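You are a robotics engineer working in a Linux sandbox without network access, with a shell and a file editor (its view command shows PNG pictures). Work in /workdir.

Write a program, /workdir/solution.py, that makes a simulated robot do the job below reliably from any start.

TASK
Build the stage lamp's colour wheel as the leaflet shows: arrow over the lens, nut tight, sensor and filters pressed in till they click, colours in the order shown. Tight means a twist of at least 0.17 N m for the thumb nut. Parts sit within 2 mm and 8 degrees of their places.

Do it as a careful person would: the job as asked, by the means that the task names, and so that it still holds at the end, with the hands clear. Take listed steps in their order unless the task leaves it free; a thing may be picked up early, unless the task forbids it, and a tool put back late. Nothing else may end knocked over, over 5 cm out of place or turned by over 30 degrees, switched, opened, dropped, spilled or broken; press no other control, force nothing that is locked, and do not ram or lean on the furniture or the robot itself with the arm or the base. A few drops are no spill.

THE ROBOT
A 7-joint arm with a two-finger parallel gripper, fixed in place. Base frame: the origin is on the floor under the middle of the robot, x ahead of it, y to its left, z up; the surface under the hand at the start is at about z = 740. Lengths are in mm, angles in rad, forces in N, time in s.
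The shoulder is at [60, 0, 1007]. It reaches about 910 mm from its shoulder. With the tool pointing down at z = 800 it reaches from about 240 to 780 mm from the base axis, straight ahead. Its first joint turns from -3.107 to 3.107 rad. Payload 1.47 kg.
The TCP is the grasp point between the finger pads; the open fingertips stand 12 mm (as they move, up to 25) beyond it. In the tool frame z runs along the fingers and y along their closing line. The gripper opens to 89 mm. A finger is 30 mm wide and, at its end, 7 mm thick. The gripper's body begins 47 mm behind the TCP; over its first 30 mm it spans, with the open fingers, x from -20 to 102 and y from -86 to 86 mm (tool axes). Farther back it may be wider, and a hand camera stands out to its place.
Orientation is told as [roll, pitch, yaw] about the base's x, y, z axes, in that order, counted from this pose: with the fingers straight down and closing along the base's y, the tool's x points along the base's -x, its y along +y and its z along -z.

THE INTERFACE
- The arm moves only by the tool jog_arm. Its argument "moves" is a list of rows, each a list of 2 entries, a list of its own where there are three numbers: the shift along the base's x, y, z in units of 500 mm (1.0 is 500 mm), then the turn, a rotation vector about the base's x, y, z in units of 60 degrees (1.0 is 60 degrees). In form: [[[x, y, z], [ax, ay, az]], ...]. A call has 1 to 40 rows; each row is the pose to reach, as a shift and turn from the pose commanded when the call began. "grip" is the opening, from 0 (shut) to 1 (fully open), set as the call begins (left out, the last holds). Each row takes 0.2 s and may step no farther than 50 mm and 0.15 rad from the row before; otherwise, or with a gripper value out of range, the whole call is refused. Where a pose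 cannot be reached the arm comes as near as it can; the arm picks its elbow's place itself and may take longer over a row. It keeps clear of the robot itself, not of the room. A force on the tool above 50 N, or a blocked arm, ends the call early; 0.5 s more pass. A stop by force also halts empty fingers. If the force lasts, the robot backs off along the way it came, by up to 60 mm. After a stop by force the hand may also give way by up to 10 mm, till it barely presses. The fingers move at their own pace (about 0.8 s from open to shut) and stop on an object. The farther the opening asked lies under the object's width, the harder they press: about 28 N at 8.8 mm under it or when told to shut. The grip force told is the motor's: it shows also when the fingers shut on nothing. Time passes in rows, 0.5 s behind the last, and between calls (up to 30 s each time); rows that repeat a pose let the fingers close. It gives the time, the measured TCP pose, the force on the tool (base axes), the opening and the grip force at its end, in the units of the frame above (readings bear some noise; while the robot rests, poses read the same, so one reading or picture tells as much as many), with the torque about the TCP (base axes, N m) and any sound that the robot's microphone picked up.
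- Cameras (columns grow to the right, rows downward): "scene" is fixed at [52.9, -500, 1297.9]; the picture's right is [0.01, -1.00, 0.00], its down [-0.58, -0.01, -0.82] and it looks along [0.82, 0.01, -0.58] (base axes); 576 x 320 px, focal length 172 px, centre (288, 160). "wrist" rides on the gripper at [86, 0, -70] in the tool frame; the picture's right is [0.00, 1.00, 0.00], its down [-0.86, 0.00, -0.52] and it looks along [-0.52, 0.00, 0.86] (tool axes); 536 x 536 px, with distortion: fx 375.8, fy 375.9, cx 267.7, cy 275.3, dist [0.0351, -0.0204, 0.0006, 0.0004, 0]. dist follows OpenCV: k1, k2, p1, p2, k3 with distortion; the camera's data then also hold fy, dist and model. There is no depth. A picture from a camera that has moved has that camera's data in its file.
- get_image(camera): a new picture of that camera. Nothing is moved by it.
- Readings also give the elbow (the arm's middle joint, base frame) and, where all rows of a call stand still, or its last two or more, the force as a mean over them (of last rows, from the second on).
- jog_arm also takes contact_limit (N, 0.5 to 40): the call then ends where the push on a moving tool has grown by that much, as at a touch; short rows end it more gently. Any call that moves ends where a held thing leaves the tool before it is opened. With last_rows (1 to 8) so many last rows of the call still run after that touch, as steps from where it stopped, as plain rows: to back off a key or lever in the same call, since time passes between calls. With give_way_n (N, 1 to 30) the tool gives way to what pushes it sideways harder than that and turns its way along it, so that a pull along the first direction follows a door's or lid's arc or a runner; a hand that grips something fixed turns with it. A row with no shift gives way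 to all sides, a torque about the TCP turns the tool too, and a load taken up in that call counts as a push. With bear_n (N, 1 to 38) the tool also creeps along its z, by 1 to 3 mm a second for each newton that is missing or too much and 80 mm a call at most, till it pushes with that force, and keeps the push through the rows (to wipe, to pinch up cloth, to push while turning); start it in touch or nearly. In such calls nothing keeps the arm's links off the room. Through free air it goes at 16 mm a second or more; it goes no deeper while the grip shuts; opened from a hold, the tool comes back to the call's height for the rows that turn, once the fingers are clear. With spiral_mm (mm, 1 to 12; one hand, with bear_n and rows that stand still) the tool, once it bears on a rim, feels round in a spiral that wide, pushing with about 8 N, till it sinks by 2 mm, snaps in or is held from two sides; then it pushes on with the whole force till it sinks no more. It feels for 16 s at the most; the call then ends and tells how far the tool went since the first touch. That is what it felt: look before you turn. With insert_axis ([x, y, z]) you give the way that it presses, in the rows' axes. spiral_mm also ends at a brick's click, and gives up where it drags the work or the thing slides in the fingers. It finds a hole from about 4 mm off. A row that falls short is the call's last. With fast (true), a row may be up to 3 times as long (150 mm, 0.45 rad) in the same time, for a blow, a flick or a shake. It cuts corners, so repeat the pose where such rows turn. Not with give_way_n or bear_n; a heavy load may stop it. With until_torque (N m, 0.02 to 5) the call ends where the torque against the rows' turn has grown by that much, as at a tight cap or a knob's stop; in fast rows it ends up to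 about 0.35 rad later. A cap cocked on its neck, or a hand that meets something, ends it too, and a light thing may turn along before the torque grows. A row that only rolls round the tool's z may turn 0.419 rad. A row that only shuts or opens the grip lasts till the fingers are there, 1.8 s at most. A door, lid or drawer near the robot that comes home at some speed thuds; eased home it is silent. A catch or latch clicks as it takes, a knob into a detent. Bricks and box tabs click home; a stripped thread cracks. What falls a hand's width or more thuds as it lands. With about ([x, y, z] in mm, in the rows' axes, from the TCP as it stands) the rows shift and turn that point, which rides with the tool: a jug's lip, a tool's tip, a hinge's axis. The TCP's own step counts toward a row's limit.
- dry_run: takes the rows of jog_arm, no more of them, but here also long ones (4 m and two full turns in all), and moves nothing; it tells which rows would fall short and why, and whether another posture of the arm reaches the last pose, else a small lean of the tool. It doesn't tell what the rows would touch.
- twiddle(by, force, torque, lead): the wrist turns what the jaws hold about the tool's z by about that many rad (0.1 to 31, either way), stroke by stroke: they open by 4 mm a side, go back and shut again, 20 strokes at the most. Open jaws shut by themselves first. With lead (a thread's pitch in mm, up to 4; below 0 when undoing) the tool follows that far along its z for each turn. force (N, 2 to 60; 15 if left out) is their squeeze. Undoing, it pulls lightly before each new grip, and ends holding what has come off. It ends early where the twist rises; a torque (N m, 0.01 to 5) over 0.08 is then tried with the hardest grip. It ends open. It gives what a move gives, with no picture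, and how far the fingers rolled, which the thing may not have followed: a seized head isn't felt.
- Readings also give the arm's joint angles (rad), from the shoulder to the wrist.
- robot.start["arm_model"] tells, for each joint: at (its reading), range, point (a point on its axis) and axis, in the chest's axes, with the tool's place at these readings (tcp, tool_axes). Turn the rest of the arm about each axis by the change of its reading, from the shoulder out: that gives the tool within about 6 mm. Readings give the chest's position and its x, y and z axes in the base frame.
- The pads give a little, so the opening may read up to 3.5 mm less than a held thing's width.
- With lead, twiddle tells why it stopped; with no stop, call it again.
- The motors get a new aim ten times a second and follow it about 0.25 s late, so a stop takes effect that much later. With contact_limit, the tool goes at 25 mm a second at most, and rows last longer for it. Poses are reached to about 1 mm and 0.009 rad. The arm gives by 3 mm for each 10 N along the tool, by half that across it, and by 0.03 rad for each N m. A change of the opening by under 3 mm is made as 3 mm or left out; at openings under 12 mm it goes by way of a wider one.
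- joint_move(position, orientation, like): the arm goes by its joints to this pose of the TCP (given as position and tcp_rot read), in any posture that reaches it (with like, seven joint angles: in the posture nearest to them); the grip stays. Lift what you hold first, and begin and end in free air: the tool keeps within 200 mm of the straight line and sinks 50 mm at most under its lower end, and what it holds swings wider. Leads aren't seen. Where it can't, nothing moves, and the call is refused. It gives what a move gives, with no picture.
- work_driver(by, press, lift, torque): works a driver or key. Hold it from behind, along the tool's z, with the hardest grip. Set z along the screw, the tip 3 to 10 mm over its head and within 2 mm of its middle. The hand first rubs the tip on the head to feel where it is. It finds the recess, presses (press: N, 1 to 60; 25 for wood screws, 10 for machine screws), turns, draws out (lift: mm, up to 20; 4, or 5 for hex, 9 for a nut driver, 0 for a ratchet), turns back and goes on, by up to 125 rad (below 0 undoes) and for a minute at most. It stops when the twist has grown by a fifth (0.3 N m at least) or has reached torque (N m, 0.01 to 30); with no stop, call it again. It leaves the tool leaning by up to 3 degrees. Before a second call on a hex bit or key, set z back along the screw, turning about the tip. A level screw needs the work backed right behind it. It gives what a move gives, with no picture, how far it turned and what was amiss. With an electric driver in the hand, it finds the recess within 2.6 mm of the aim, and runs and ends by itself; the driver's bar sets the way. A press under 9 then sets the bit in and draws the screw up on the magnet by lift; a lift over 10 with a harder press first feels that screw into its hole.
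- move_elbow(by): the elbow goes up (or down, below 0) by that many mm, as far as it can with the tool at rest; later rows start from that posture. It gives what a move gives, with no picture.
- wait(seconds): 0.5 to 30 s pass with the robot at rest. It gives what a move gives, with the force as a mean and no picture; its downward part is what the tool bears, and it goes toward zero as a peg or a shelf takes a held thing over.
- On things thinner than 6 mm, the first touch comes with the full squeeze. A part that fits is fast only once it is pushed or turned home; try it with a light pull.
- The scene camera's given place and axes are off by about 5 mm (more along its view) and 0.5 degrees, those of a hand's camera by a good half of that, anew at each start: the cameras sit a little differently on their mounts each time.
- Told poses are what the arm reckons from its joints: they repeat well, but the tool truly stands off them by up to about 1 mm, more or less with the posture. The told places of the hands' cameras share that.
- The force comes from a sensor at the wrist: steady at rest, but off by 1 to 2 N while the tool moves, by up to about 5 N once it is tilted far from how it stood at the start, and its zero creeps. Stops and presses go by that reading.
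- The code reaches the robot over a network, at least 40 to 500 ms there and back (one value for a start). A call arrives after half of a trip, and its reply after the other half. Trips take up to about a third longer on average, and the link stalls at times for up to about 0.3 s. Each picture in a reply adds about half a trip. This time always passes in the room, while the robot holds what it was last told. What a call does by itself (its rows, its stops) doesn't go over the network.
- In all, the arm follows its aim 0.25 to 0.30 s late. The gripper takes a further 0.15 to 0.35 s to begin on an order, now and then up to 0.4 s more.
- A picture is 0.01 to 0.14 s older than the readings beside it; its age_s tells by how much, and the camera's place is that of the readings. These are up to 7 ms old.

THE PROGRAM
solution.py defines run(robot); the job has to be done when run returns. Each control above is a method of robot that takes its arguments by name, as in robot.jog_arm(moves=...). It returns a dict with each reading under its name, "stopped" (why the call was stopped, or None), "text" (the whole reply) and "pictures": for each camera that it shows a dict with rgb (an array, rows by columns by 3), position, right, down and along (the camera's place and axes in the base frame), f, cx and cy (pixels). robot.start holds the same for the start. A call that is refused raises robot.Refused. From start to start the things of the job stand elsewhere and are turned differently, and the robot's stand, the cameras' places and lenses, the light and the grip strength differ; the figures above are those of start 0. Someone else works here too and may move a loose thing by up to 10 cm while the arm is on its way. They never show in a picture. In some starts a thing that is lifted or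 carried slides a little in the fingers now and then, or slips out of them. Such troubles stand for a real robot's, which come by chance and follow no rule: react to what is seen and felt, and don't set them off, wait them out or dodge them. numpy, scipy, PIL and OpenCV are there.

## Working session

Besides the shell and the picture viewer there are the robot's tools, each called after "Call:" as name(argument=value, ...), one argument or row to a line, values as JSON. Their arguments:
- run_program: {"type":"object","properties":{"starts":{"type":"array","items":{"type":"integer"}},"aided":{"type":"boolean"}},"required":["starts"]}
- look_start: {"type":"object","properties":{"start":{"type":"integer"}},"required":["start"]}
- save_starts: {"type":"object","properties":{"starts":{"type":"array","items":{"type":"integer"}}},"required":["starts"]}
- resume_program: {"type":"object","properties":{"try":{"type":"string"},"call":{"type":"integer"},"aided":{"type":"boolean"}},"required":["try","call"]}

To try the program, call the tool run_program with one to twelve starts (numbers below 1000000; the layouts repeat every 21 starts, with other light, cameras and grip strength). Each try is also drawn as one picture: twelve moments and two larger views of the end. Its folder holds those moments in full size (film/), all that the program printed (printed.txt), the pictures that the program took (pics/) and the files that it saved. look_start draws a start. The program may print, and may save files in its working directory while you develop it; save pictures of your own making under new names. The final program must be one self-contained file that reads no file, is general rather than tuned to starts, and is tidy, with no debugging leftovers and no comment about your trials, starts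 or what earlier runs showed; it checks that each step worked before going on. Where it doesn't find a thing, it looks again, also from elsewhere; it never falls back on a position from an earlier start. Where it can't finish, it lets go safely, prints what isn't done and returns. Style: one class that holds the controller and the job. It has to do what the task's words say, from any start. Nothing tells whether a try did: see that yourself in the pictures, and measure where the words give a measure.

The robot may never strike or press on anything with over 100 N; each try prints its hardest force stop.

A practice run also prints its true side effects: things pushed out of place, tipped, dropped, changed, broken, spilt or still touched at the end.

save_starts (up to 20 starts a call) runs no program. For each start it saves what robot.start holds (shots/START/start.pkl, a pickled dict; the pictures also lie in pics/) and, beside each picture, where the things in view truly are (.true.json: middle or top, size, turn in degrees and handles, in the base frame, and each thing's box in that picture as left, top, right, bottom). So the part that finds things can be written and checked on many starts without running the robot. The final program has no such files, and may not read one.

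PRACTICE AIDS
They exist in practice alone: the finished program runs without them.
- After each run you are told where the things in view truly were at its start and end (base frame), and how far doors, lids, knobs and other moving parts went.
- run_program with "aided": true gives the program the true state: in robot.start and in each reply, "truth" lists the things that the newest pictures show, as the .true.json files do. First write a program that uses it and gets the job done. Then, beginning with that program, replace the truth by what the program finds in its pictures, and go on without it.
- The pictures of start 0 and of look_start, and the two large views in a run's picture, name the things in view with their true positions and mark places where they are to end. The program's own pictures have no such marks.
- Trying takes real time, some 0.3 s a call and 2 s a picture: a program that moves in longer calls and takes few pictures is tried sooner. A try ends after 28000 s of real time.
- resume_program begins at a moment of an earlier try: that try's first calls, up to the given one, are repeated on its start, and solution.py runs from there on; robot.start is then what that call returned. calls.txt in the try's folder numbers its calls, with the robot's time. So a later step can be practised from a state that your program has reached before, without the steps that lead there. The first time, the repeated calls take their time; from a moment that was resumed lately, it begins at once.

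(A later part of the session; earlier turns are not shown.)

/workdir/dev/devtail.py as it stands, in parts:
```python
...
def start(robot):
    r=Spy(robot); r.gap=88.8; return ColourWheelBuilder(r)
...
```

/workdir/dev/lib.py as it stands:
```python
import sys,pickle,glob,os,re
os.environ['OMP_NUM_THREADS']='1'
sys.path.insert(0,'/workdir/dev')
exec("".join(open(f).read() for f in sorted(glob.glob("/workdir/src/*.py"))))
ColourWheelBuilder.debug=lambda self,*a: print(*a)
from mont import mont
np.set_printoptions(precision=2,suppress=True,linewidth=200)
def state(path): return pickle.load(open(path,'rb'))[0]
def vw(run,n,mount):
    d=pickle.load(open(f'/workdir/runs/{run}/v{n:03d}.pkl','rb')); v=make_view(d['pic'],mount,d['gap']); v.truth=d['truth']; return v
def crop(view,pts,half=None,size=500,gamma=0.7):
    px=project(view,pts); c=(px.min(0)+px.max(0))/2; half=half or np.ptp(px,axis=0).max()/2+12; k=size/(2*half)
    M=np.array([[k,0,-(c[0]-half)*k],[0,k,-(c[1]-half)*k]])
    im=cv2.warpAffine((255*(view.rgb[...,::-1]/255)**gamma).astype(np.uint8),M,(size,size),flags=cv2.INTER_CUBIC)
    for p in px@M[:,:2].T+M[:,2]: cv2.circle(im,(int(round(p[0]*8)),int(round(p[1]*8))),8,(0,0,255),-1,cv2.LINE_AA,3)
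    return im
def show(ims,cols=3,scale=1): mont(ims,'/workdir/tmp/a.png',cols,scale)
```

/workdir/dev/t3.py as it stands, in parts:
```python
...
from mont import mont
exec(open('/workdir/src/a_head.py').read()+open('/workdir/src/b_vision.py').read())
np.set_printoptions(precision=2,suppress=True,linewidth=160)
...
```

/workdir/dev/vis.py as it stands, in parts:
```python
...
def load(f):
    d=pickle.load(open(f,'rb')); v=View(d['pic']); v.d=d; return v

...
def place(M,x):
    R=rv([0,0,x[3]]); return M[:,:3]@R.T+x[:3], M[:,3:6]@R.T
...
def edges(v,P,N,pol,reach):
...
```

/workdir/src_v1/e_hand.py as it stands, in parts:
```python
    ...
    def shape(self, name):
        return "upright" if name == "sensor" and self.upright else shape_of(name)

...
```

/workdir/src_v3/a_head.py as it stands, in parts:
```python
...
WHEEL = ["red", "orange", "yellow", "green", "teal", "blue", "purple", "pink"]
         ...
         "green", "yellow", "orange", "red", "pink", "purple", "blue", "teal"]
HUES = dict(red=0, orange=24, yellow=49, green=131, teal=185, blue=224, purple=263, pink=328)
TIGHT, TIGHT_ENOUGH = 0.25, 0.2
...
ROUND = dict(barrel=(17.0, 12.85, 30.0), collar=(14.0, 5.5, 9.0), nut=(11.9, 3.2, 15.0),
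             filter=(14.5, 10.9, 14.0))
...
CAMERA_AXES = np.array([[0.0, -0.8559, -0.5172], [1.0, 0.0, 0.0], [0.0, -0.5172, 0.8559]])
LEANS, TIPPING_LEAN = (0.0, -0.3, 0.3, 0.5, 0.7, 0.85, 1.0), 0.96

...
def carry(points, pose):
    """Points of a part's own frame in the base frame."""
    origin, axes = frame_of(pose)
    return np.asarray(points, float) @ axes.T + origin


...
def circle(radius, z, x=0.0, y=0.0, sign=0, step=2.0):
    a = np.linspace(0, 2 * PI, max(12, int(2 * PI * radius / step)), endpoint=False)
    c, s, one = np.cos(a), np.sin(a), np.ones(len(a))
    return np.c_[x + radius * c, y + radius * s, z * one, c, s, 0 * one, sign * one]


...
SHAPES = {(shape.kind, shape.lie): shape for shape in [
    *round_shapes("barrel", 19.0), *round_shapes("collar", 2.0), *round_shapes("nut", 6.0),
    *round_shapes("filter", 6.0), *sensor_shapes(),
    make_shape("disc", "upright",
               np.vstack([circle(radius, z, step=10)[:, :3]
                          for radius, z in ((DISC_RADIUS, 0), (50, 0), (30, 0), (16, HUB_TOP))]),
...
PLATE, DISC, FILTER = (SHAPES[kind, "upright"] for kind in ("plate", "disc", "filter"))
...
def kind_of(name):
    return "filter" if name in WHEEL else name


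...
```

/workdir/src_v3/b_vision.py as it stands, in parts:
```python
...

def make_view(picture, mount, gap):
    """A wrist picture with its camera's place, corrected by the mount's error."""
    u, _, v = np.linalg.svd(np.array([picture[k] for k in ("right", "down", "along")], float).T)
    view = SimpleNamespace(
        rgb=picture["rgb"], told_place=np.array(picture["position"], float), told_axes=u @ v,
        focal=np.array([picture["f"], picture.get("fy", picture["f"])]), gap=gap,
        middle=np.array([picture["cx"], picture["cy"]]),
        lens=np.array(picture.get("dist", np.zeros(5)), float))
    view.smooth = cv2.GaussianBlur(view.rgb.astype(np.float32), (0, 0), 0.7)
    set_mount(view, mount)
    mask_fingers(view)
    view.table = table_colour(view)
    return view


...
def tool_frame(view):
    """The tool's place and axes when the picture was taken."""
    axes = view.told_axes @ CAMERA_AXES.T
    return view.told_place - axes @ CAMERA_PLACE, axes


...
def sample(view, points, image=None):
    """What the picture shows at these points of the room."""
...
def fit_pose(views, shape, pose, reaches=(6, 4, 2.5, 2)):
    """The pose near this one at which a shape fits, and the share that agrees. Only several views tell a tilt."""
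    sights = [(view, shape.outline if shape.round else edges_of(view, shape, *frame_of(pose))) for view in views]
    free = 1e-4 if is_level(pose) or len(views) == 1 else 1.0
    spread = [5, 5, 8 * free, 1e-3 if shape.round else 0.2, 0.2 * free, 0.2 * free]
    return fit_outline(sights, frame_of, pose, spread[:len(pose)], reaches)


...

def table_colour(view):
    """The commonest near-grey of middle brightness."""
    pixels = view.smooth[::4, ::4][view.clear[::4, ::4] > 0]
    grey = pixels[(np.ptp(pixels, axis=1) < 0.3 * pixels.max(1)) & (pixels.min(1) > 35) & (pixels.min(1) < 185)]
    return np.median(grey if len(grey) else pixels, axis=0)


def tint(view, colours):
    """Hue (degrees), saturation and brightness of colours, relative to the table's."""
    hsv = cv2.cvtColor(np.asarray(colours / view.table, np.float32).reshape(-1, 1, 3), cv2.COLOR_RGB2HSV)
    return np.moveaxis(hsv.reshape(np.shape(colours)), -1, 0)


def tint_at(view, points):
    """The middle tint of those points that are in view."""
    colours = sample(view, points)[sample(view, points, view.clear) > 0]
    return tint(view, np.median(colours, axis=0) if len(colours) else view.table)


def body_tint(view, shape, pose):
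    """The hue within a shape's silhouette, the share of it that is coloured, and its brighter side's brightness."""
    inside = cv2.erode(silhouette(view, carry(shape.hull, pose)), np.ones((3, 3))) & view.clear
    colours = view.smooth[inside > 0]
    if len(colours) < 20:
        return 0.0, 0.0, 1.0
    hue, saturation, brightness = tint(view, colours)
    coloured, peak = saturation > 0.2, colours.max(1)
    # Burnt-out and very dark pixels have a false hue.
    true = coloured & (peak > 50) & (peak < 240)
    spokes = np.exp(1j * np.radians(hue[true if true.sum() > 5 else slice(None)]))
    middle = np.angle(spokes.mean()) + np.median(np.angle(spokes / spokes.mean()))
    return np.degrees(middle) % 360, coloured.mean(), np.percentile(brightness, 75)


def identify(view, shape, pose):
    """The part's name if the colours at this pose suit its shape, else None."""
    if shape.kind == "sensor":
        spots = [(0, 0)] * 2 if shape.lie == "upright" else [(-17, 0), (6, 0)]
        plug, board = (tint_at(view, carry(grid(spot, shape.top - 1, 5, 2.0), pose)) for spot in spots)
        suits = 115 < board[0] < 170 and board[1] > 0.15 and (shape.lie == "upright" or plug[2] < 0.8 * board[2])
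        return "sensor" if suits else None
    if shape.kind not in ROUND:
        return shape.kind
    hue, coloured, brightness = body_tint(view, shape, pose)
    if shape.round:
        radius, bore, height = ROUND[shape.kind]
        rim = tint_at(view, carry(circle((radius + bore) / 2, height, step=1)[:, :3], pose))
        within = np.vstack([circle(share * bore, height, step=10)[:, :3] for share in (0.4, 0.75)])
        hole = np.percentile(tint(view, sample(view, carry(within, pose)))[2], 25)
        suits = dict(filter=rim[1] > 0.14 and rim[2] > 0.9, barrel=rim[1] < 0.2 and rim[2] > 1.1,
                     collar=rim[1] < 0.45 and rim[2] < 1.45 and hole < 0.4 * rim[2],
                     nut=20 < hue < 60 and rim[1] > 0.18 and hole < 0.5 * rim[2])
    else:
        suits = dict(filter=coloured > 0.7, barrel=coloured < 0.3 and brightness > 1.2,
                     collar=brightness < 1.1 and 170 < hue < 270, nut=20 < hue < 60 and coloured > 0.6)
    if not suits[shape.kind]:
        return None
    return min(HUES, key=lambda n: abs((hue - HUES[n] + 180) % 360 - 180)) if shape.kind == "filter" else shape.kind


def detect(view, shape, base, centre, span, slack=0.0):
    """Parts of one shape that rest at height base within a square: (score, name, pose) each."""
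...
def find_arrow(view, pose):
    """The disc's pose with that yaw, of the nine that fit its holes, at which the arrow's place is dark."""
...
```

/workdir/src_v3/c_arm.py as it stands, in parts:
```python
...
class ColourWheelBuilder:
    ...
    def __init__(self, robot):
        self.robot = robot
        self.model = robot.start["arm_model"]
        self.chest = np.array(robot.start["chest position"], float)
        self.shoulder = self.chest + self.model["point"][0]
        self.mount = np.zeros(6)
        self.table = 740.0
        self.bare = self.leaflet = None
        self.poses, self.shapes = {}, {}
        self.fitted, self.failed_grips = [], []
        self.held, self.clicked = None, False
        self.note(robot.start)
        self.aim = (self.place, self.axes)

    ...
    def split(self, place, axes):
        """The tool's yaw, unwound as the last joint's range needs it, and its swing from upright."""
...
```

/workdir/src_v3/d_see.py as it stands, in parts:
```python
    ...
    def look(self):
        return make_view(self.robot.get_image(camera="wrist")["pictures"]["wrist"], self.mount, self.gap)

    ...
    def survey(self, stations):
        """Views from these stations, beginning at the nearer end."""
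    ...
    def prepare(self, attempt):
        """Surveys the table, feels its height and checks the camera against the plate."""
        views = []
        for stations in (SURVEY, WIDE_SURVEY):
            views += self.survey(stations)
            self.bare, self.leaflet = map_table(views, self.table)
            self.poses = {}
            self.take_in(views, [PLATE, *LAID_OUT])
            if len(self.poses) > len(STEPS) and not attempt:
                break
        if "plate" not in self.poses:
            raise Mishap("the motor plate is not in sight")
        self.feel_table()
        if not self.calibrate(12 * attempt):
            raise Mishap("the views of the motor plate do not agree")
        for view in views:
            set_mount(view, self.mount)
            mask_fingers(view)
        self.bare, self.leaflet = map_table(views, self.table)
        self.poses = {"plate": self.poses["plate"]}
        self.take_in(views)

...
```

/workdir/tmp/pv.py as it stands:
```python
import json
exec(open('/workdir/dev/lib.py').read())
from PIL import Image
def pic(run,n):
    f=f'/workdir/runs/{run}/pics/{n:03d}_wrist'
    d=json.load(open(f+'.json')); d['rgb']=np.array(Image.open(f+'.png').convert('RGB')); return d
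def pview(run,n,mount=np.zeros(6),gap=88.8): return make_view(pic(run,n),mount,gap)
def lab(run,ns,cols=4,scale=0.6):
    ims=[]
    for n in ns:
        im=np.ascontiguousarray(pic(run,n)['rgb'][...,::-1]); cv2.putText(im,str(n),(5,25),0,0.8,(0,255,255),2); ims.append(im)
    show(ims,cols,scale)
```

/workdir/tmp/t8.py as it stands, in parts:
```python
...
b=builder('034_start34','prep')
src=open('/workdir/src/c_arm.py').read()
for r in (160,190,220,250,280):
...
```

View /workdir/tmp/a.png

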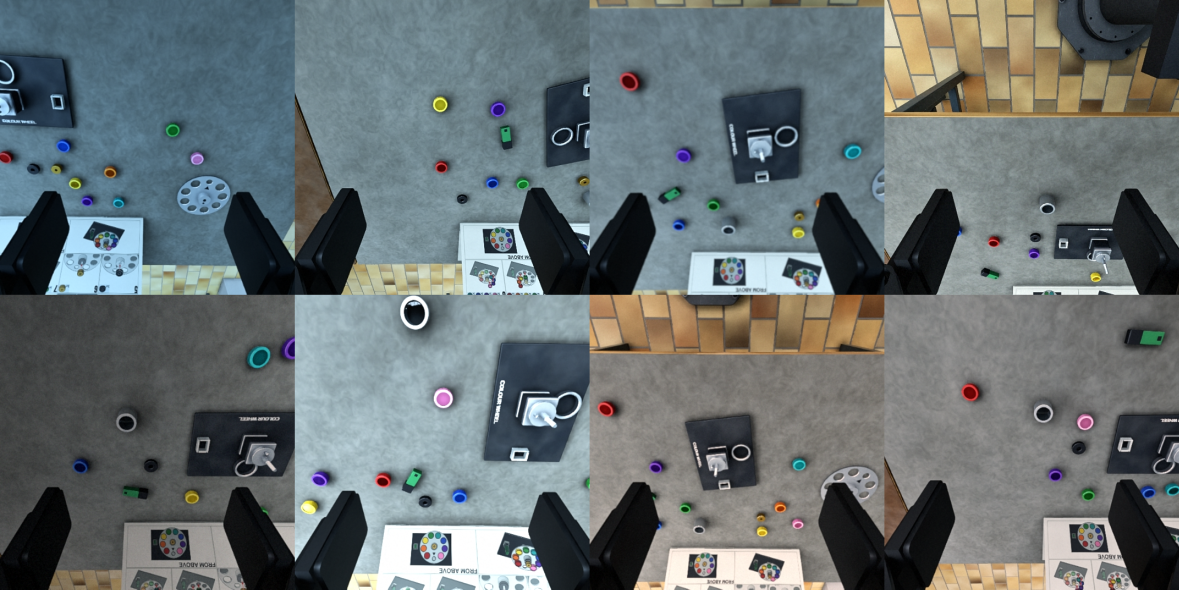

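```bash
cd /workdir && python3 - <<'EOF'
import re
def sub(f,a,b):
    s=open(f).read(); assert s.count(a)==1,(f,a,s.count(a)); open(f,'w').write(s.replace(a,b))
sub('src/b_vision.py','def make_view(picture, mount, gap):\n    """A wrist picture with its camera\'s place, corrected by the mount\'s error."""',
 'def make_view(picture, mount, gap, shade):\n    """A wrist picture with its camera\'s place, corrected by the mount\'s error, and the table\'s colour in it."""')
sub('src/b_vision.py','view.table = table_colour(view)','view.table = table_colour(view, shade)')
s=open('src/b_vision.py').read()
i=s.index('def table_colour(view):'); j=s.index('def tint(view, colours):')
s=s[:i]+'''def some_pixels(view):
    return view.smooth[::4, ::4][view.clear[::4, ::4] > 0] + 1


def commonest_shade(views):
    """The commonest colour in views of the table: how this camera shows its grey in this light."""
    pixels = np.vstack([some_pixels(view) for view in views])
    pixels = pixels[pixels.max(1) > 0.5 * np.median(pixels.max(1))]
    casts = np.log(pixels[:, ::2] / pixels[:, 1:2])
    counts, *bins = np.histogram2d(*casts.T, bins=100, range=[(-1, 1)] * 2)
    peak = np.unravel_index(cv2.GaussianBlur(counts, (0, 0), 1).argmax(), counts.shape)
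    cast = [edges[k:k + 2].mean() for edges, k in zip(bins, peak)]
    return np.median(pixels[np.linalg.norm(casts - cast, axis=1) < 0.06], axis=0)


def table_colour(view, shade):
    """The middle colour of the pixels that are about the table's shade."""
    pixels = some_pixels(view)
    least, most = (pixels / shade).min(1), (pixels / shade).max(1)
    alike = pixels[(least > 0.8 * most) & (least > 0.4) & (most < 1.7)]
    return np.median(alike, axis=0) if len(alike) > 100 else shade


'''+s[j:]
open('src/b_vision.py','w').write(s)
sub('src/d_see.py','self.mount, self.gap)','self.mount, self.gap, self.shade)')
sub('src/d_see.py','''            views += self.survey(stations)
''','''            views += self.survey(stations)
            self.shade = commonest_shade(views)
            for view in views:
                view.table = table_colour(view, self.shade)
''')
sub('src/c_arm.py','        self.table = 740.0\n','        self.table, self.shade = 740.0, np.full(3, 110.0)\n')
EOF
sed -i 's/v=make_view(d\[.pic.\],mount,d\[.gap.\])/v=make_view(d["pic"],mount,d["gap"],shade)/; s/def vw(run,n,mount):/def vw(run,n,mount,shade=np.array([100.,111,113])):/' dev/lib.py
sed -i 's/def pview(run,n,mount=np.zeros(6),gap=88.8): return make_view(pic(run,n),mount,gap)/def pview(run,n,mount=np.zeros(6),gap=88.8,shade=np.array([100.,111,113])): return make_view(pic(run,n),mount,gap,shade)/' tmp/pv.py
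cat > tmp/c3.py <<'EOF'
exec(open('/workdir/tmp/pv.py').read())
def old(view):
    pixels = view.smooth[::4, ::4][view.clear[::4, ::4] > 0]
    grey = pixels[(np.ptp(pixels, axis=1) < 0.3 * pixels.max(1)) & (pixels.min(1) > 35) & (pixels.min(1) < 185)]
    return np.median(grey if len(grey) else pixels, axis=0)
for d in sorted(glob.glob('/workdir/runs/0[34][09]_start*')):
    r=os.path.basename(d)
    if r.startswith('030'): continue
    ns=[int(os.path.basename(f)[:3]) for f in sorted(glob.glob(d+'/pics/*_wrist.png'))][1:]
    views=[pview(r,n) for n in ns[:4]]; shade=commonest_shade(views)
    vs=[pview(r,n,shade=shade) for n in ns[::3]]
    new=np.array([v.table for v in vs]); o=np.array([old(v) for v in vs])
    ch=np.log(new/shade); ch-=ch.mean(1,keepdims=True)
    print(r,shade.round(),'new/shade',np.percentile((new/shade)[:,1],[0,50,100]),'max chroma dev %.3f'%np.abs(ch).max(),'new/old',np.percentile(new/o,[0,50,100]))
EOF
python3 tmp/c3.py
```

```text
039_start20 [121. 131. 134.] new/shade [0.83 1.05 1.34] max chroma dev 0.022 new/old [0.98 1.01 1.05]
039_start54 [111. 120. 120.] new/shade [0.73 0.87 1.03] max chroma dev 0.010 new/old [1.01 1.01 1.04]
039_start55 [114. 125. 126.] new/shade [0.57 0.89 1.09] max chroma dev 0.020 new/old [1.   1.01 1.04]
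039_start58 [123. 138. 143.] new/shade [0.7  0.87 1.07] max chroma dev 0.022 new/old [1.   1.01 1.03]
039_start63 [119. 133. 138.] new/shade [0.61 0.85 1.06] max chroma dev 0.018 new/old [0.99 1.01 1.09]
039_start64 [129. 141. 140.] new/shade [0.6  0.92 1.09] max chroma dev 0.023 new/old [1.   1.02 1.16]
039_start65 [112. 124. 128.] new/shade [0.57 0.93 1.16] max chroma dev 0.013 new/old [1.01 1.01 1.03]
039_start66 [107. 121. 127.] new/shade [0.69 0.87 1.07] max chroma dev 0.017 new/old [0.95 1.01 1.02]
039_start67 [120. 129. 132.] new/shade [0.65 0.87 1.13] max chroma dev 0.012 new/old [1.01 1.02 1.04]
039_start68 [117. 132. 138.] new/shade [0.6  0.89 1.08] max chroma dev 0.027 new/old [0.99 1.01 1.72]
039_start69 [110. 121. 123.] new/shade [0.64 0.9  1.07] max chroma dev 0.012 new/old [1.01 1.01 1.02]
039_start70 [105. 117. 120.] new/shade [0.66 0.86 1.08] max chroma dev 0.027 new/old [0.97 1.01 1.02]
040_start71 [120. 135. 139.] new/shade [0.64 0.91 1.13] max chroma dev 0.017 new/old [1.   1.01 1.03]
040_start72 [ 92. 125. 144.] new/shade [0.65 0.93 1.35] max chroma dev 0.027 new/old [0.33 0.81 2.08]
040_start73 [104. 114. 116.] new/shade [0.66 0.9  1.05] max chroma dev 0.020 new/old [1.   1.01 1.04]
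040_start74 [107. 120. 121.] new/shade [0.59 0.92 1.07] max chroma dev 0.017 new/old [1.   1.01 1.05]
040_start75 [110. 123. 124.] new/shade [0.69 0.87 1.12] max chroma dev 0.019 new/old [1.01 1.01 1.02]
040_start76 [123. 136. 139.] new/shade [0.67 0.86 1.16] max chroma dev 0.010 new/old [1.   1.01 1.04]
040_start77 [119. 132. 131.] new/shade [0.64 0.85 1.08] max chroma dev 0.020 new/old [1.01 1.01 1.07]
040_start78 [123. 127. 123.] new/shade [0.66 0.85 1.1 ] max chroma dev 0.008 new/old [1.01 1.02 1.05]
040_start80 [104. 115. 119.] new/shade [0.77 0.92 1.09] max chroma dev 0.014 new/old [1.   1.01 1.02]
040_start81 [108. 122. 126.] new/shade [0.63 0.84 1.08] max chroma dev 0.014 new/old [1.   1.01 1.02]
040_start82 [117. 129. 130.] new/shade [0.58 0.92 1.07] max chroma dev 0.016 new/old [1.   1.02 1.05]
040_start83 [120. 130. 127.] new/shade [0.73 1.04 1.15] max chroma dev 0.019 new/old [0.99 1.02 1.13]
```

```bash
cd /workdir && head -c 700 shots/1000/pics/000_wrist.true.json; echo; cat > tmp/c4.py <<'EOF'
exec(open('/workdir/tmp/pv.py').read())
import collections
NAMES={'lens barrel':'barrel','clamp collar':'collar','thumb nut':'nut','wheel sensor':'sensor'}
cases=[]
def add(tag,p,gap,truth,mount,shade=None):
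    v=make_view(p,mount,gap,np.array([100.,111,113])); items=[]
    shade=commonest_shade([v]) if shade is None else shade
    for t in truth:
        name=NAMES.get(t['name'],t['name'].split()[0]); kind=kind_of(name)
        c=t.get('centre') or t.get('middle')
        if kind not in ROUND or t.get('tilt',0)>5: continue
        sh=SHAPES[kind,'upright']; pose=np.r_[c[:2],c[2]-sh.top/2,0]
        if abs(pose[2]-740)>2 and not (name in WHEEL and abs(pose[2]-795)<1.5): continue
        if not sample(v,carry(sh.hull,pose),v.clear).all(): continue
        pose,share=fit_pose([v],sh,pose)
        if share>0.6: items.append((name,pose))
    if items: cases.append((tag,p,gap,mount,shade,items))
for d in sorted(glob.glob('/workdir/shots/1???')):
    s=pickle.load(open(d+'/start.pkl','rb')); t=json.load(open(d+'/pics/000_wrist.true.json'))
    t=t if isinstance(t,list) else t['things']
    add(os.path.basename(d),s['pictures']['wrist'],88.8,t,np.zeros(6))
print(len(cases),sum(len(c[-1]) for c in cases))
for d in sorted(glob.glob('/workdir/runs/03[4678]*')):
    try: st=state(d+'/state_prep.pkl')
    except Exception: continue
    fs=sorted(glob.glob(d+'/v*.pkl')); ds=[pickle.load(open(f,'rb')) for f in fs]
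    if len(ds)<20: continue
    shade=commonest_shade([make_view(x['pic'],st['mount'],x['gap'],np.ones(3)*110) for x in ds[:4]])
    for f,x in list(zip(fs,ds))[::4]:
        if x['truth']: add(os.path.basename(d)+f[-8:-4],x['pic'],x['gap'],x['truth'],st['mount'],shade)
print(len(cases),sum(len(c[-1]) for c in cases))
pickle.dump(cases,open('/workdir/tmp/cases.pkl','wb'))
EOF
python3 tmp/c4.py
cat > tmp/c5.py <<'EOF'
exec(open('/workdir/tmp/pv.py').read())
import collections
cases=pickle.load(open('/workdir/tmp/cases.pkl','rb'))
G=dict(same=(1,1,1),blue=(.8,1,1.16),warm=(1.22,1,.85),green=(.88,1.05,.88),magenta=(1.1,.95,1.1),dim=(.55,)*3,bright=(1.35,)*3,brightblue=(1.05,1.25,1.45))
for k in sys.argv[1:] or G:
    g=np.array(G[k]); bad=collections.Counter(); n=collections.Counter(); tags=[]
    for tag,p,gap,mount,shade,items in cases:
        q=dict(p,rgb=np.clip(p['rgb']*g+.5,0,255).astype(np.uint8)); v=make_view(q,mount,gap,shade*g)
        for name,pose in items:
            seen=identify(v,SHAPES[kind_of(name),'upright'],pose); n[name]+=1
            if seen!=name: bad[name,seen]+=1; tags.append(tag+':'+name)
    print(k,sum(bad.values()),'/',sum(n.values()),dict(bad),tags if k=='same' else '')
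EOF
python3 tmp/c5.py
```

```text
{"time_s": 0.0, "things": [{"name": "motor plate", "centre": [480.0, 192.0, 786.0], "size": [197.0, 140.0, 92.0], "yaw": -1.0, "tilt": 0, "foot_top_z": [740.0, 832.0], "box": [126, 109, 269, 283]}, {"name": "lens barrel", "centre": [348.0, 9.0, 755.0], "size": [34.0, 34.0, 30.0], "yaw": -80.0, "tilt": 0, "foot_top_z": [740.0, 770.0], "box": [-10, 48, 16, 92]}, {"name": "wheel disc", "centre": [743.0, 506.0, 749.0], "size": [142.0, 142.0, 18.0], "yaw": -98.0, "tilt": 0, "foot_top_z": [740.0, 758.0], "box": [382, 337, 483, 404]}, {"name": "wheel sensor", "centre": [628.0, -17.0, 747.0], "size": [14.0, 20.0, 54.0], "yaw": 151.0, "tilt": 92, "foot_top_z": [739.0, 755.0], "box": [39, 294, 68, 334
160 846
486 1605
same 16 / 1605 {('collar', None): 9, ('nut', None): 5, ('green', None): 1, ('pink', None): 1} ['1036:collar', '1036:nut', '1038:collar', '1042:collar', '1054:collar', '1061:nut', '1077:collar', '1082:nut', '1083:collar', '1099:collar', '1103:nut', '1126:collar', '1132:nut', '1139:collar', '036_start37v220:green', '036_start39v018:pink']
blue 28 / 1605 {('collar', None): 9, ('nut', None): 5, ('barrel', None): 13, ('green', None): 1} 
warm 37 / 1605 {('pink', None): 20, ('collar', None): 9, ('nut', None): 5, ('barrel', None): 1, ('orange', 'red'): 1, ('green', None): 1} 
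green 16 / 1605 {('collar', None): 9, ('nut', None): 5, ('green', None): 1, ('pink', None): 1} 
magenta 26 / 1605 {('collar', None): 9, ('nut', None): 5, ('pink', None): 10, ('barrel', None): 1, ('green', None): 1} 
dim 21 / 1605 {('collar', None): 9, ('nut', None): 5, ('barrel', None): 1, ('purple', 'pink'): 4, ('green', None): 1, ('pink', None): 1} 
bright 84 / 1605 {('pink', None): 65, ('collar', None): 9, ('nut', None): 5, ('barrel', None): 2, ('orange', 'red'): 2, ('green', None): 1} 
brightblue 63 / 1605 {('barrel', None): 48, ('collar', None): 9, ('nut', None): 5, ('green', None): 1} 
```

```bash
cd /workdir && python3 - <<'EOF'
def sub(f,a,b):
    s=open(f).read(); assert s.count(a)==1,(f,a,s.count(a)); open(f,'w').write(s.replace(a,b))
sub('src/b_vision.py','''    """Hue (degrees), saturation and brightness of colours, relative to the table's."""
    hsv = cv2.cvtColor(np.asarray(colours / view.table, np.float32).reshape(-1, 1, 3), cv2.COLOR_RGB2HSV)
''','''    """Hue (degrees), saturation and brightness of colours, relative to the table's.

    A burnt-out channel is taken to be as bright as any other.
    """
    relative = np.asarray(colours / view.table, np.float32)
    relative = np.where(colours > BURNT_OUT, relative.max(-1, keepdims=True), relative)
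    hsv = cv2.cvtColor(relative.reshape(-1, 1, 3), cv2.COLOR_RGB2HSV)
''')
sub('src/b_vision.py','''    coloured, peak = saturation > 0.2, colours.max(1)
''','''    coloured = saturation > 0.2
''')
sub('src/b_vision.py','true = coloured & (peak > 50) & (peak < 240)','true = coloured & (brightness > 0.42) & (colours.max(1) < BURNT_OUT)')
sub('src/a_head.py','LEANS, TIPPING_LEAN','BURNT_OUT = 240\nLEANS, TIPPING_LEAN')
EOF
cat > tmp/c6.py <<'EOF'
exec(open('/workdir/tmp/pv.py').read())
import collections
cases=pickle.load(open('/workdir/tmp/cases.pkl','rb'))
G=dict(same=(1,1,1),blue=(.8,1,1.16),warm=(1.22,1,.85),dim=(.55,)*3,bright=(1.35,)*3,brightblue=(1.05,1.25,1.45))
S=collections.defaultdict(list)
for k,g in G.items():
    g=np.array(g)
    for tag,p,gap,mount,shade,items in cases:
        if (shade*g).max()>200: continue
        q=dict(p,rgb=np.clip(p['rgb']*g+.5,0,255).astype(np.uint8)); v=make_view(q,mount,gap,shade*g)
        for name,pose in items:
            sh=SHAPES[kind_of(name),'upright']; radius,bore,height=ROUND[sh.kind]
            hue,col,br=body_tint(v,sh,pose)
            rim=tint_at(v,carry(circle((radius+bore)/2,height,step=1)[:,:3],pose))
            within=carry(np.vstack([circle(s*bore,height,step=10)[:,:3] for s in (.4,.75)]),pose)
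            lens=tint_at(v,within); hole=np.percentile(tint(v,sample(v,within))[2],25)
            c=HUES.get(name,40)
            S[name].append((list(G).index(k),(hue-c+180)%360-180+c,col,rim[1],rim[2],lens[1],lens[2],hole))
q=lambda a:np.percentile(a,[0,1,50,99,100]).round(2)
for name in WHEEL+['barrel','nut']:
    a=np.array(S[name]); print(name,len(a),'hue',q(a[:,1]).round(),'col',q(a[:,2]),'rim s',q(a[:,3]),'b',q(a[:,4])[[0,2]],'lens s',q(a[:,5])[:3],'b',q(a[:,6]))
a=np.array(S['pink']); b=a[a[:,3]<0.16]; print(len(b),'col',q(b[:,2]),'lens s',q(b[:,5]),'b',q(b[:,6]),'rimb',q(b[:,4]))
EOF
python3 tmp/c6.py
```

```text
red 889 hue [-4. -3. -0.  1.  2.] col [0.37 0.67 1.   1.   1.  ] rim s [0.28 0.43 0.66 0.78 0.8 ] b [1.24 1.6 ] lens s [0.   0.24 0.97] b [0.37 0.44 0.82 2.64 3.02]
orange 861 hue [13. 15. 22. 28. 31.] col [0.48 0.6  1.   1.   1.  ] rim s [0.34 0.43 0.69 0.82 0.82] b [1.34 2.03] lens s [0.   0.   0.97] b [0.33 0.43 1.35 2.8  3.1 ]
yellow 942 hue [41. 45. 48. 51. 60.] col [0.53 0.6  1.   1.   1.  ] rim s [0.31 0.35 0.58 0.74 0.75] b [1.18 1.95] lens s [0.   0.   0.91] b [0.34 0.36 1.36 2.67 3.13]
green 898 hue [127. 128. 130. 136. 137.] col [0.55 0.6  1.   1.   1.  ] rim s [0.27 0.36 0.54 0.68 0.69] b [0.59 1.43] lens s [0.   0.06 0.9 ] b [0.06 0.06 0.59 2.42 2.87]
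teal 725 hue [181. 183. 185. 187. 189.] col [0.57 0.71 1.   1.   1.  ] rim s [0.43 0.49 0.65 0.77 0.79] b [1.13 1.61] lens s [0.   0.07 0.97] b [0.18 0.32 0.84 2.49 2.79]
blue 868 hue [207. 217. 225. 229. 230.] col [0.49 0.63 1.   1.   1.  ] rim s [0.25 0.34 0.65 0.79 0.82] b [1.11 1.54] lens s [0.   0.04 0.97] b [0.17 0.22 0.87 2.07 2.23]
purple 953 hue [256. 257. 261. 270. 284.] col [0.55 0.64 1.   1.   1.  ] rim s [0.23 0.34 0.6  0.71 0.73] b [1.02 1.46] lens s [0.   0.   0.91] b [0.17 0.28 0.8  2.3  2.49]
pink 790 hue [321. 321. 328. 333. 335.] col [0.14 0.27 0.97 1.   1.  ] rim s [0.   0.   0.26 0.37 0.37] b [1.12 2.04] lens s [0.   0.   0.54] b [0.49 0.6  1.4  2.64 3.05]
barrel 694 hue [-139. -138.  212.  219.  220.] col [0.01 0.06 0.26 0.43 0.47] rim s [0.   0.   0.03 0.12 0.19] b [1.1  1.52] lens s [0.1  0.11 0.38] b [0.06 0.06 0.27 1.2  1.22]
nut 582 hue [39. 39. 40. 46. 51.] col [0.4  0.97 1.   1.   1.  ] rim s [0.   0.32 0.72 0.77 0.78] b [0.97 1.35] lens s [0.65 0.66 0.85] b [0.05 0.06 0.4  0.85 0.96]
173 col [0.14 0.21 0.71 0.89 0.89] lens s [0.   0.   0.53 0.65 0.68] b [0.49 0.84 1.41 2.44 2.51] rimb [1.14 1.34 1.78 2.41 2.45]
```

```bash
cd /workdir && python3 - <<'EOF'
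def sub(f,a,b):
    s=open(f).read(); assert s.count(a)==1,(f,a,s.count(a)); open(f,'w').write(s.replace(a,b))
sub('src/a_head.py','red=0, orange=24','red=359, orange=21')
sub('src/b_vision.py','''    hue, coloured, brightness = body_tint(view, shape, pose)
    if shape.round:
''','''    hue, coloured, brightness = body_tint(view, shape, pose)
    colour = min(HUES, key=lambda name: abs((hue - HUES[name] + 180) % 360 - 180))
    if shape.round:
''')
sub('src/b_vision.py','''        suits = dict(filter=rim[1] > 0.14 and rim[2] > 0.9, barrel=rim[1] < 0.2 and rim[2] > 1.1,
''','''        # The pale pink rim turns white in a bright picture.
        suits = dict(filter=rim[2] > 0.9 and (rim[1] > 0.14 or colour == "pink" and coloured > 0.5),
                     barrel=rim[1] < 0.2 and rim[2] > 1.1,
''')
sub('src/b_vision.py','''    return min(HUES, key=lambda n: abs((hue - HUES[n] + 180) % 360 - 180)) if shape.kind == "filter" else shape.kind
''','''    return colour if shape.kind == "filter" else shape.kind
''')
EOF
python3 tmp/c5.py | cut -c1-200
cat > tmp/c7.py <<'EOF'
import glob,numpy as np,cv2,os
R=[]
for f in sorted(glob.glob('/workdir/shots/1???/pics/000_wrist.png'))+sorted(glob.glob('/workdir/runs/0[34][09]_start*/pics/000_wrist.png')):
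    im=cv2.imread(f,0).astype(np.float32)
    def g(s):
        b=cv2.GaussianBlur(im,(0,0),s); return np.hypot(cv2.Sobel(b,-1,1,0),cv2.Sobel(b,-1,0,1))
    a,b=g(0.5),g(2); m=b>np.percentile(b,99)
    R.append((np.median(cv2.dilate(a,np.ones((3,3)))[m]/b[m]),f.split('/')[3]))
R.sort(); print([(round(float(a),2),b) for a,b in R[:10]]); print([(round(float(a),2),b) for a,b in R if 'start' in b][:4],R[len(R)//2],R[-1])
EOF
python3 tmp/c7.py
```

```text
same 15 / 1605 {('collar', None): 9, ('nut', None): 5, ('green', None): 1} ['1036:collar', '1036:nut', '1038:collar', '1042:collar', '1054:collar', '1061:nut', '1077:collar', '1082:nut', '1083:collar'
blue 15 / 1605 {('collar', None): 9, ('nut', None): 5, ('green', None): 1} 
warm 21 / 1605 {('collar', None): 9, ('nut', None): 5, ('barrel', None): 1, ('pink', None): 5, ('green', None): 1} 
green 15 / 1605 {('collar', None): 9, ('nut', None): 5, ('green', None): 1} 
magenta 18 / 1605 {('collar', None): 9, ('nut', None): 5, ('barrel', None): 1, ('pink', None): 2, ('green', None): 1} 
dim 16 / 1605 {('collar', None): 9, ('nut', None): 5, ('barrel', None): 1, ('green', None): 1} 
bright 33 / 1605 {('collar', None): 9, ('nut', None): 5, ('barrel', None): 2, ('pink', None): 16, ('green', None): 1} 
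brightblue 25 / 1605 {('collar', None): 9, ('nut', None): 6, ('barrel', None): 1, ('pink', None): 8, ('green', None): 1} 
[(1.96, '1083'), (1.96, '1038'), (1.97, '1082'), (1.97, '1099'), (1.97, '1127'), (1.98, '1136'), (1.99, '1142'), (2.02, '1037'), (2.02, '039_start20'), (2.03, '1120')]
[(2.02, '039_start20'), (2.04, '039_start58'), (2.04, '039_start54'), (2.19, '040_start77')] (np.float32(2.467278), '1125') (np.float32(2.889234), '1021')
```

```bash
cd /workdir && cat > tmp/c8.py <<'EOF'
exec(open('/workdir/tmp/pv.py').read())
for r,name in (('040_start73','barrel'),('040_start77','teal'),('040_start78','sensor'),('039_start65','sensor'),('039_start68','disc'),('039_start70','collar'),('040_start81','nut')):
    ns=[int(os.path.basename(f)[:3]) for f in sorted(glob.glob(f'/workdir/runs/{r}/pics/*_wrist.png'))][1:]
    shade=commonest_shade([pview(r,n) for n in ns[:4]])
    sh=SHAPES['sensor','lying'] if name=='sensor' else SHAPES[kind_of(name),'upright']
    out=[]
    for n in (ns if name=='teal' else ns[:45]):
        v=pview(r,n,shade=shade); dist=(740-v.place[2])/v.axes[2,2]; c=v.place+v.axes[:,2]*dist
        if v.place[2]>1060: continue
        hits=[h for h in detect(v,sh,740.,c,1.5*dist) if h[1]==name and h[0]>(0.8 if sh.round else 0.62)]
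        if hits:
            s,_,p=max(hits,key=lambda h:h[0]); p,share=fit_pose([v],sh,p)
            if share>0.7: out.append('%d:(%.0f,%.0f)'%(n,p[0],p[1]))
    print(r,name,' '.join(out[-12:]))
EOF
python3 tmp/c8.py
```

```text
040_start73 barrel 33:(564,22) 44:(565,21) 53:(564,-49) 56:(564,-50) 62:(564,-50) 66:(564,-50)
040_start77 teal 471:(398,541) 473:(395,542) 475:(394,543) 479:(396,542)
040_start78 sensor 29:(658,31) 32:(661,30) 66:(663,30) 77:(642,84) 79:(642,84) 83:(639,83) 96:(593,2) 110:(571,-2)
039_start65 sensor 30:(672,-89) 33:(676,-88) 74:(680,-97) 85:(599,-70) 87:(599,-68) 104:(588,-77) 118:(612,-100)
039_start68 disc 155:(669,652)
039_start70 collar 32:(575,13) 35:(579,15) 158:(575,14) 176:(581,13) 185:(674,4) 189:(673,4) 193:(675,4)
040_start81 nut 39:(445,315) 168:(444,316) 179:(445,315) 190:(444,316) 198:(442,317) 200:(443,317) 206:(443,316) 211:(443,317)
```

```bash
cd /workdir && python3 -c "
exec(open('/workdir/tmp/pv.py').read())
r='039_start68'
ns=[int(os.path.basename(f)[:3]) for f in sorted(glob.glob(f'/workdir/runs/{r}/pics/*_wrist.png'))][1:]
sel=[n for n in ns if n>=135][:20]; print(sel)
lab(r,sel,5,0.48)
"
```

```text
[135, 137, 140, 143, 146, 148, 150, 155, 157, 159, 164, 166, 168, 171, 173, 175, 177, 179, 182, 187]
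```

View /workdir/tmp/a.png

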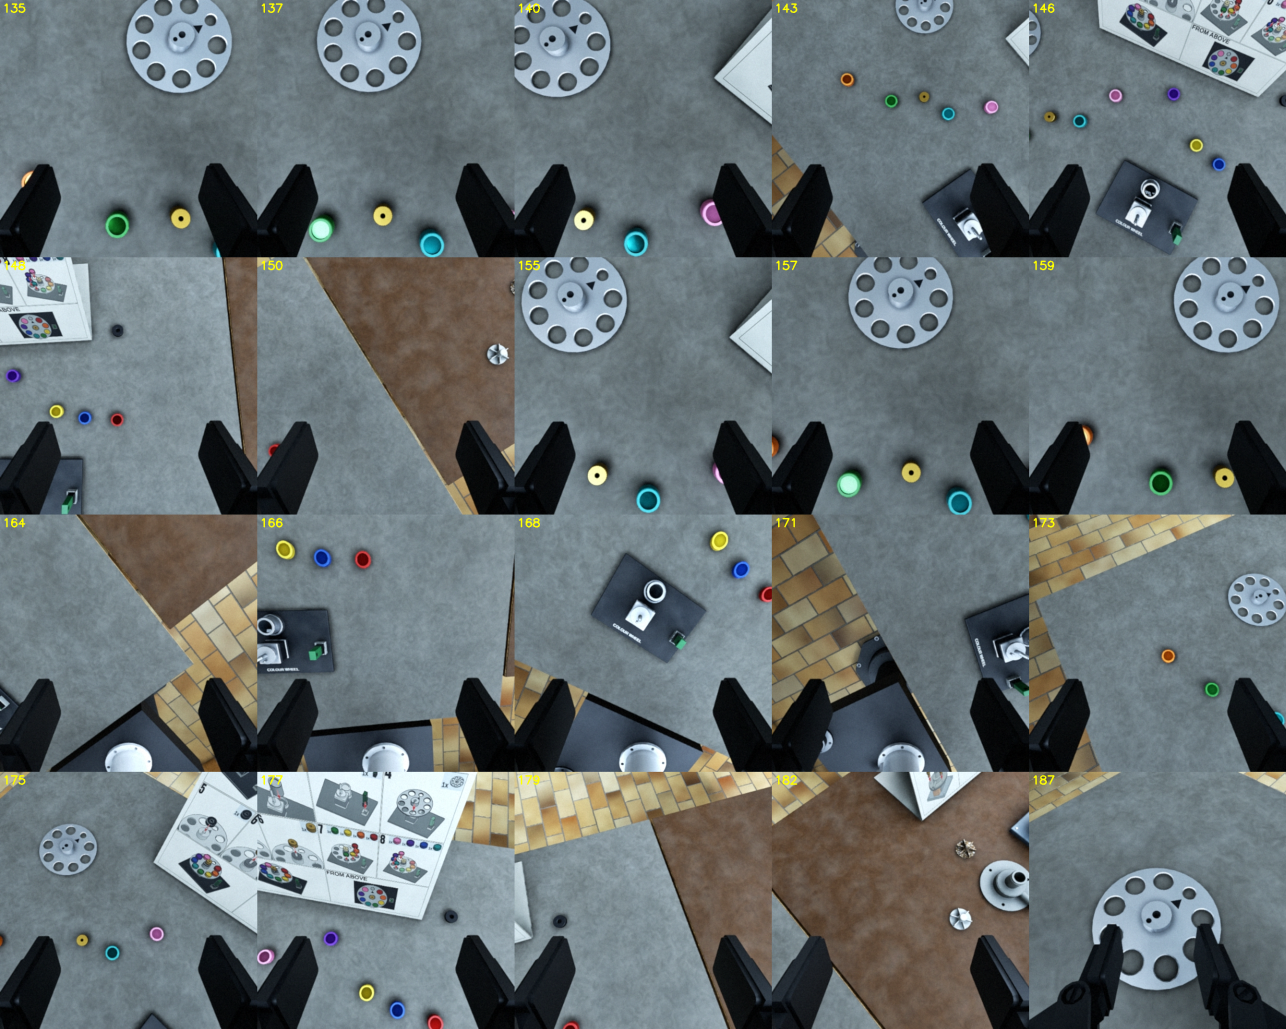

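```bash
cd /workdir && python3 -c "
exec(open('/workdir/tmp/pv.py').read())
r='039_start68'
ns=[int(os.path.basename(f)[:3]) for f in sorted(glob.glob(f'/workdir/runs/{r}/pics/*_wrist.png'))][1:]
sel=[n for n in ns if 115<n<135]+[n for n in ns if n>=187]; sel=sel[:20]; print(sel)
lab(r,sel,5,0.48)
for n in sel:
    v=pview(r,n); p,a=tool_frame(v); dist=(740-v.place[2])/v.axes[2,2]; c=v.place+v.axes[:,2]*dist
    h=detect(v,DISC,740.,c,1.75*dist); s=''
    if h:
        q,sh=fit_pose([v],DISC,find_arrow(v,h[0][2])); s='%s %.2f'%(q.round(2),sh)
    print(n,p.round(),a[:,2].round(2),s)
"; sed -n '176,200p' runs/039_start68/calls.txt | tr '\n' ';'
```

```text
[119, 124, 187, 201, 203, 205, 209, 211, 213, 215, 220, 227, 231, 245, 249, 252, 262, 265, 277, 281]
119 [402. 103. 890.] [ 0.01  0.   -1.  ] 
124 [614. 561. 839.] [ 0.35  0.33 -0.88] [632.62 581.46 740.     4.6 ] 0.52
187 [625. 606. 825.] [ 0.61  0.59 -0.54] [669.   650.3  740.     4.62] 0.40
201 [605. 472. 879.] [ 0.43  0.37 -0.83] [671.35 653.96 740.     4.61] 0.68
203 [554. 525. 879.] [ 0.38  0.41 -0.83] [672.17 654.12 740.     4.61] 0.64
205 [494. 573. 879.] [ 0.34  0.45 -0.83] [672.62 653.98 740.     4.61] 0.65
209 [ 388.  403. 1075.] [ 0.36  0.44 -0.82] [672.47 655.53 740.     4.61] 0.83
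211 [ 538.  206. 1075.] [ 0.52  0.22 -0.83] 
213 [ 580.  -37. 1075.] [ 0.56 -0.04 -0.83] 
215 [ 504. -273. 1075.] [ 0.48 -0.29 -0.83] 
220 [594. 611. 825.] [ 0.44  0.47 -0.77] [672.31 652.73 740.     4.61] 0.40
227 [604. 581. 839.] [ 0.34  0.33 -0.88] [618.18 621.65 740.     5.  ] 0.54
231 [591. 593. 833.] [ 0.45  0.46 -0.77] [617.61 621.38 740.     5.  ] 0.42
245 [430. 400. 841.] [-0.  0. -1.] [433.54 402.56 740.     5.02] 0.90
249 [432. 400. 771.] [-0.  0. -1.] [433.86 401.52 740.     9.91] 0.50
252 [324. 154. 921.] [-0.01 -0.   -1.  ] 
262 [409. 195. 915.] [-0. -0. -1.] 
265 [769. -27. 835.] [-0.  0. -1.] 
277 [671. -21. 837.] [-0. -0. -1.] 
281 [670. -21. 766.] [-0. -0. -1.] 
176 337.9 s get_image;177 340.1 s jog_arm;178 340.3 s get_image;179 342.5 s jog_arm;180 342.6 s get_image;181 344.9 s jog_arm;182 345.0 s get_image;183 368.3 s jog_arm;184 370.2 s jog_arm;185 371.1 s jog_arm;186 371.3 s get_image;187 372.8 s jog_arm;188 374.7 s jog_arm;189 378.4 s jog_arm;190 380.2 s jog_arm;191 385.9 s jog_arm;192 387.1 s jog_arm;193 387.2 s get_image;194 393.3 s jog_arm;195 394.3 s jog_arm;196 394.4 s get_image;197 396.0 s jog_arm;198 397.7 s jog_arm;199 399.2 s jog_arm;200 400.3 s jog_arm;
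```

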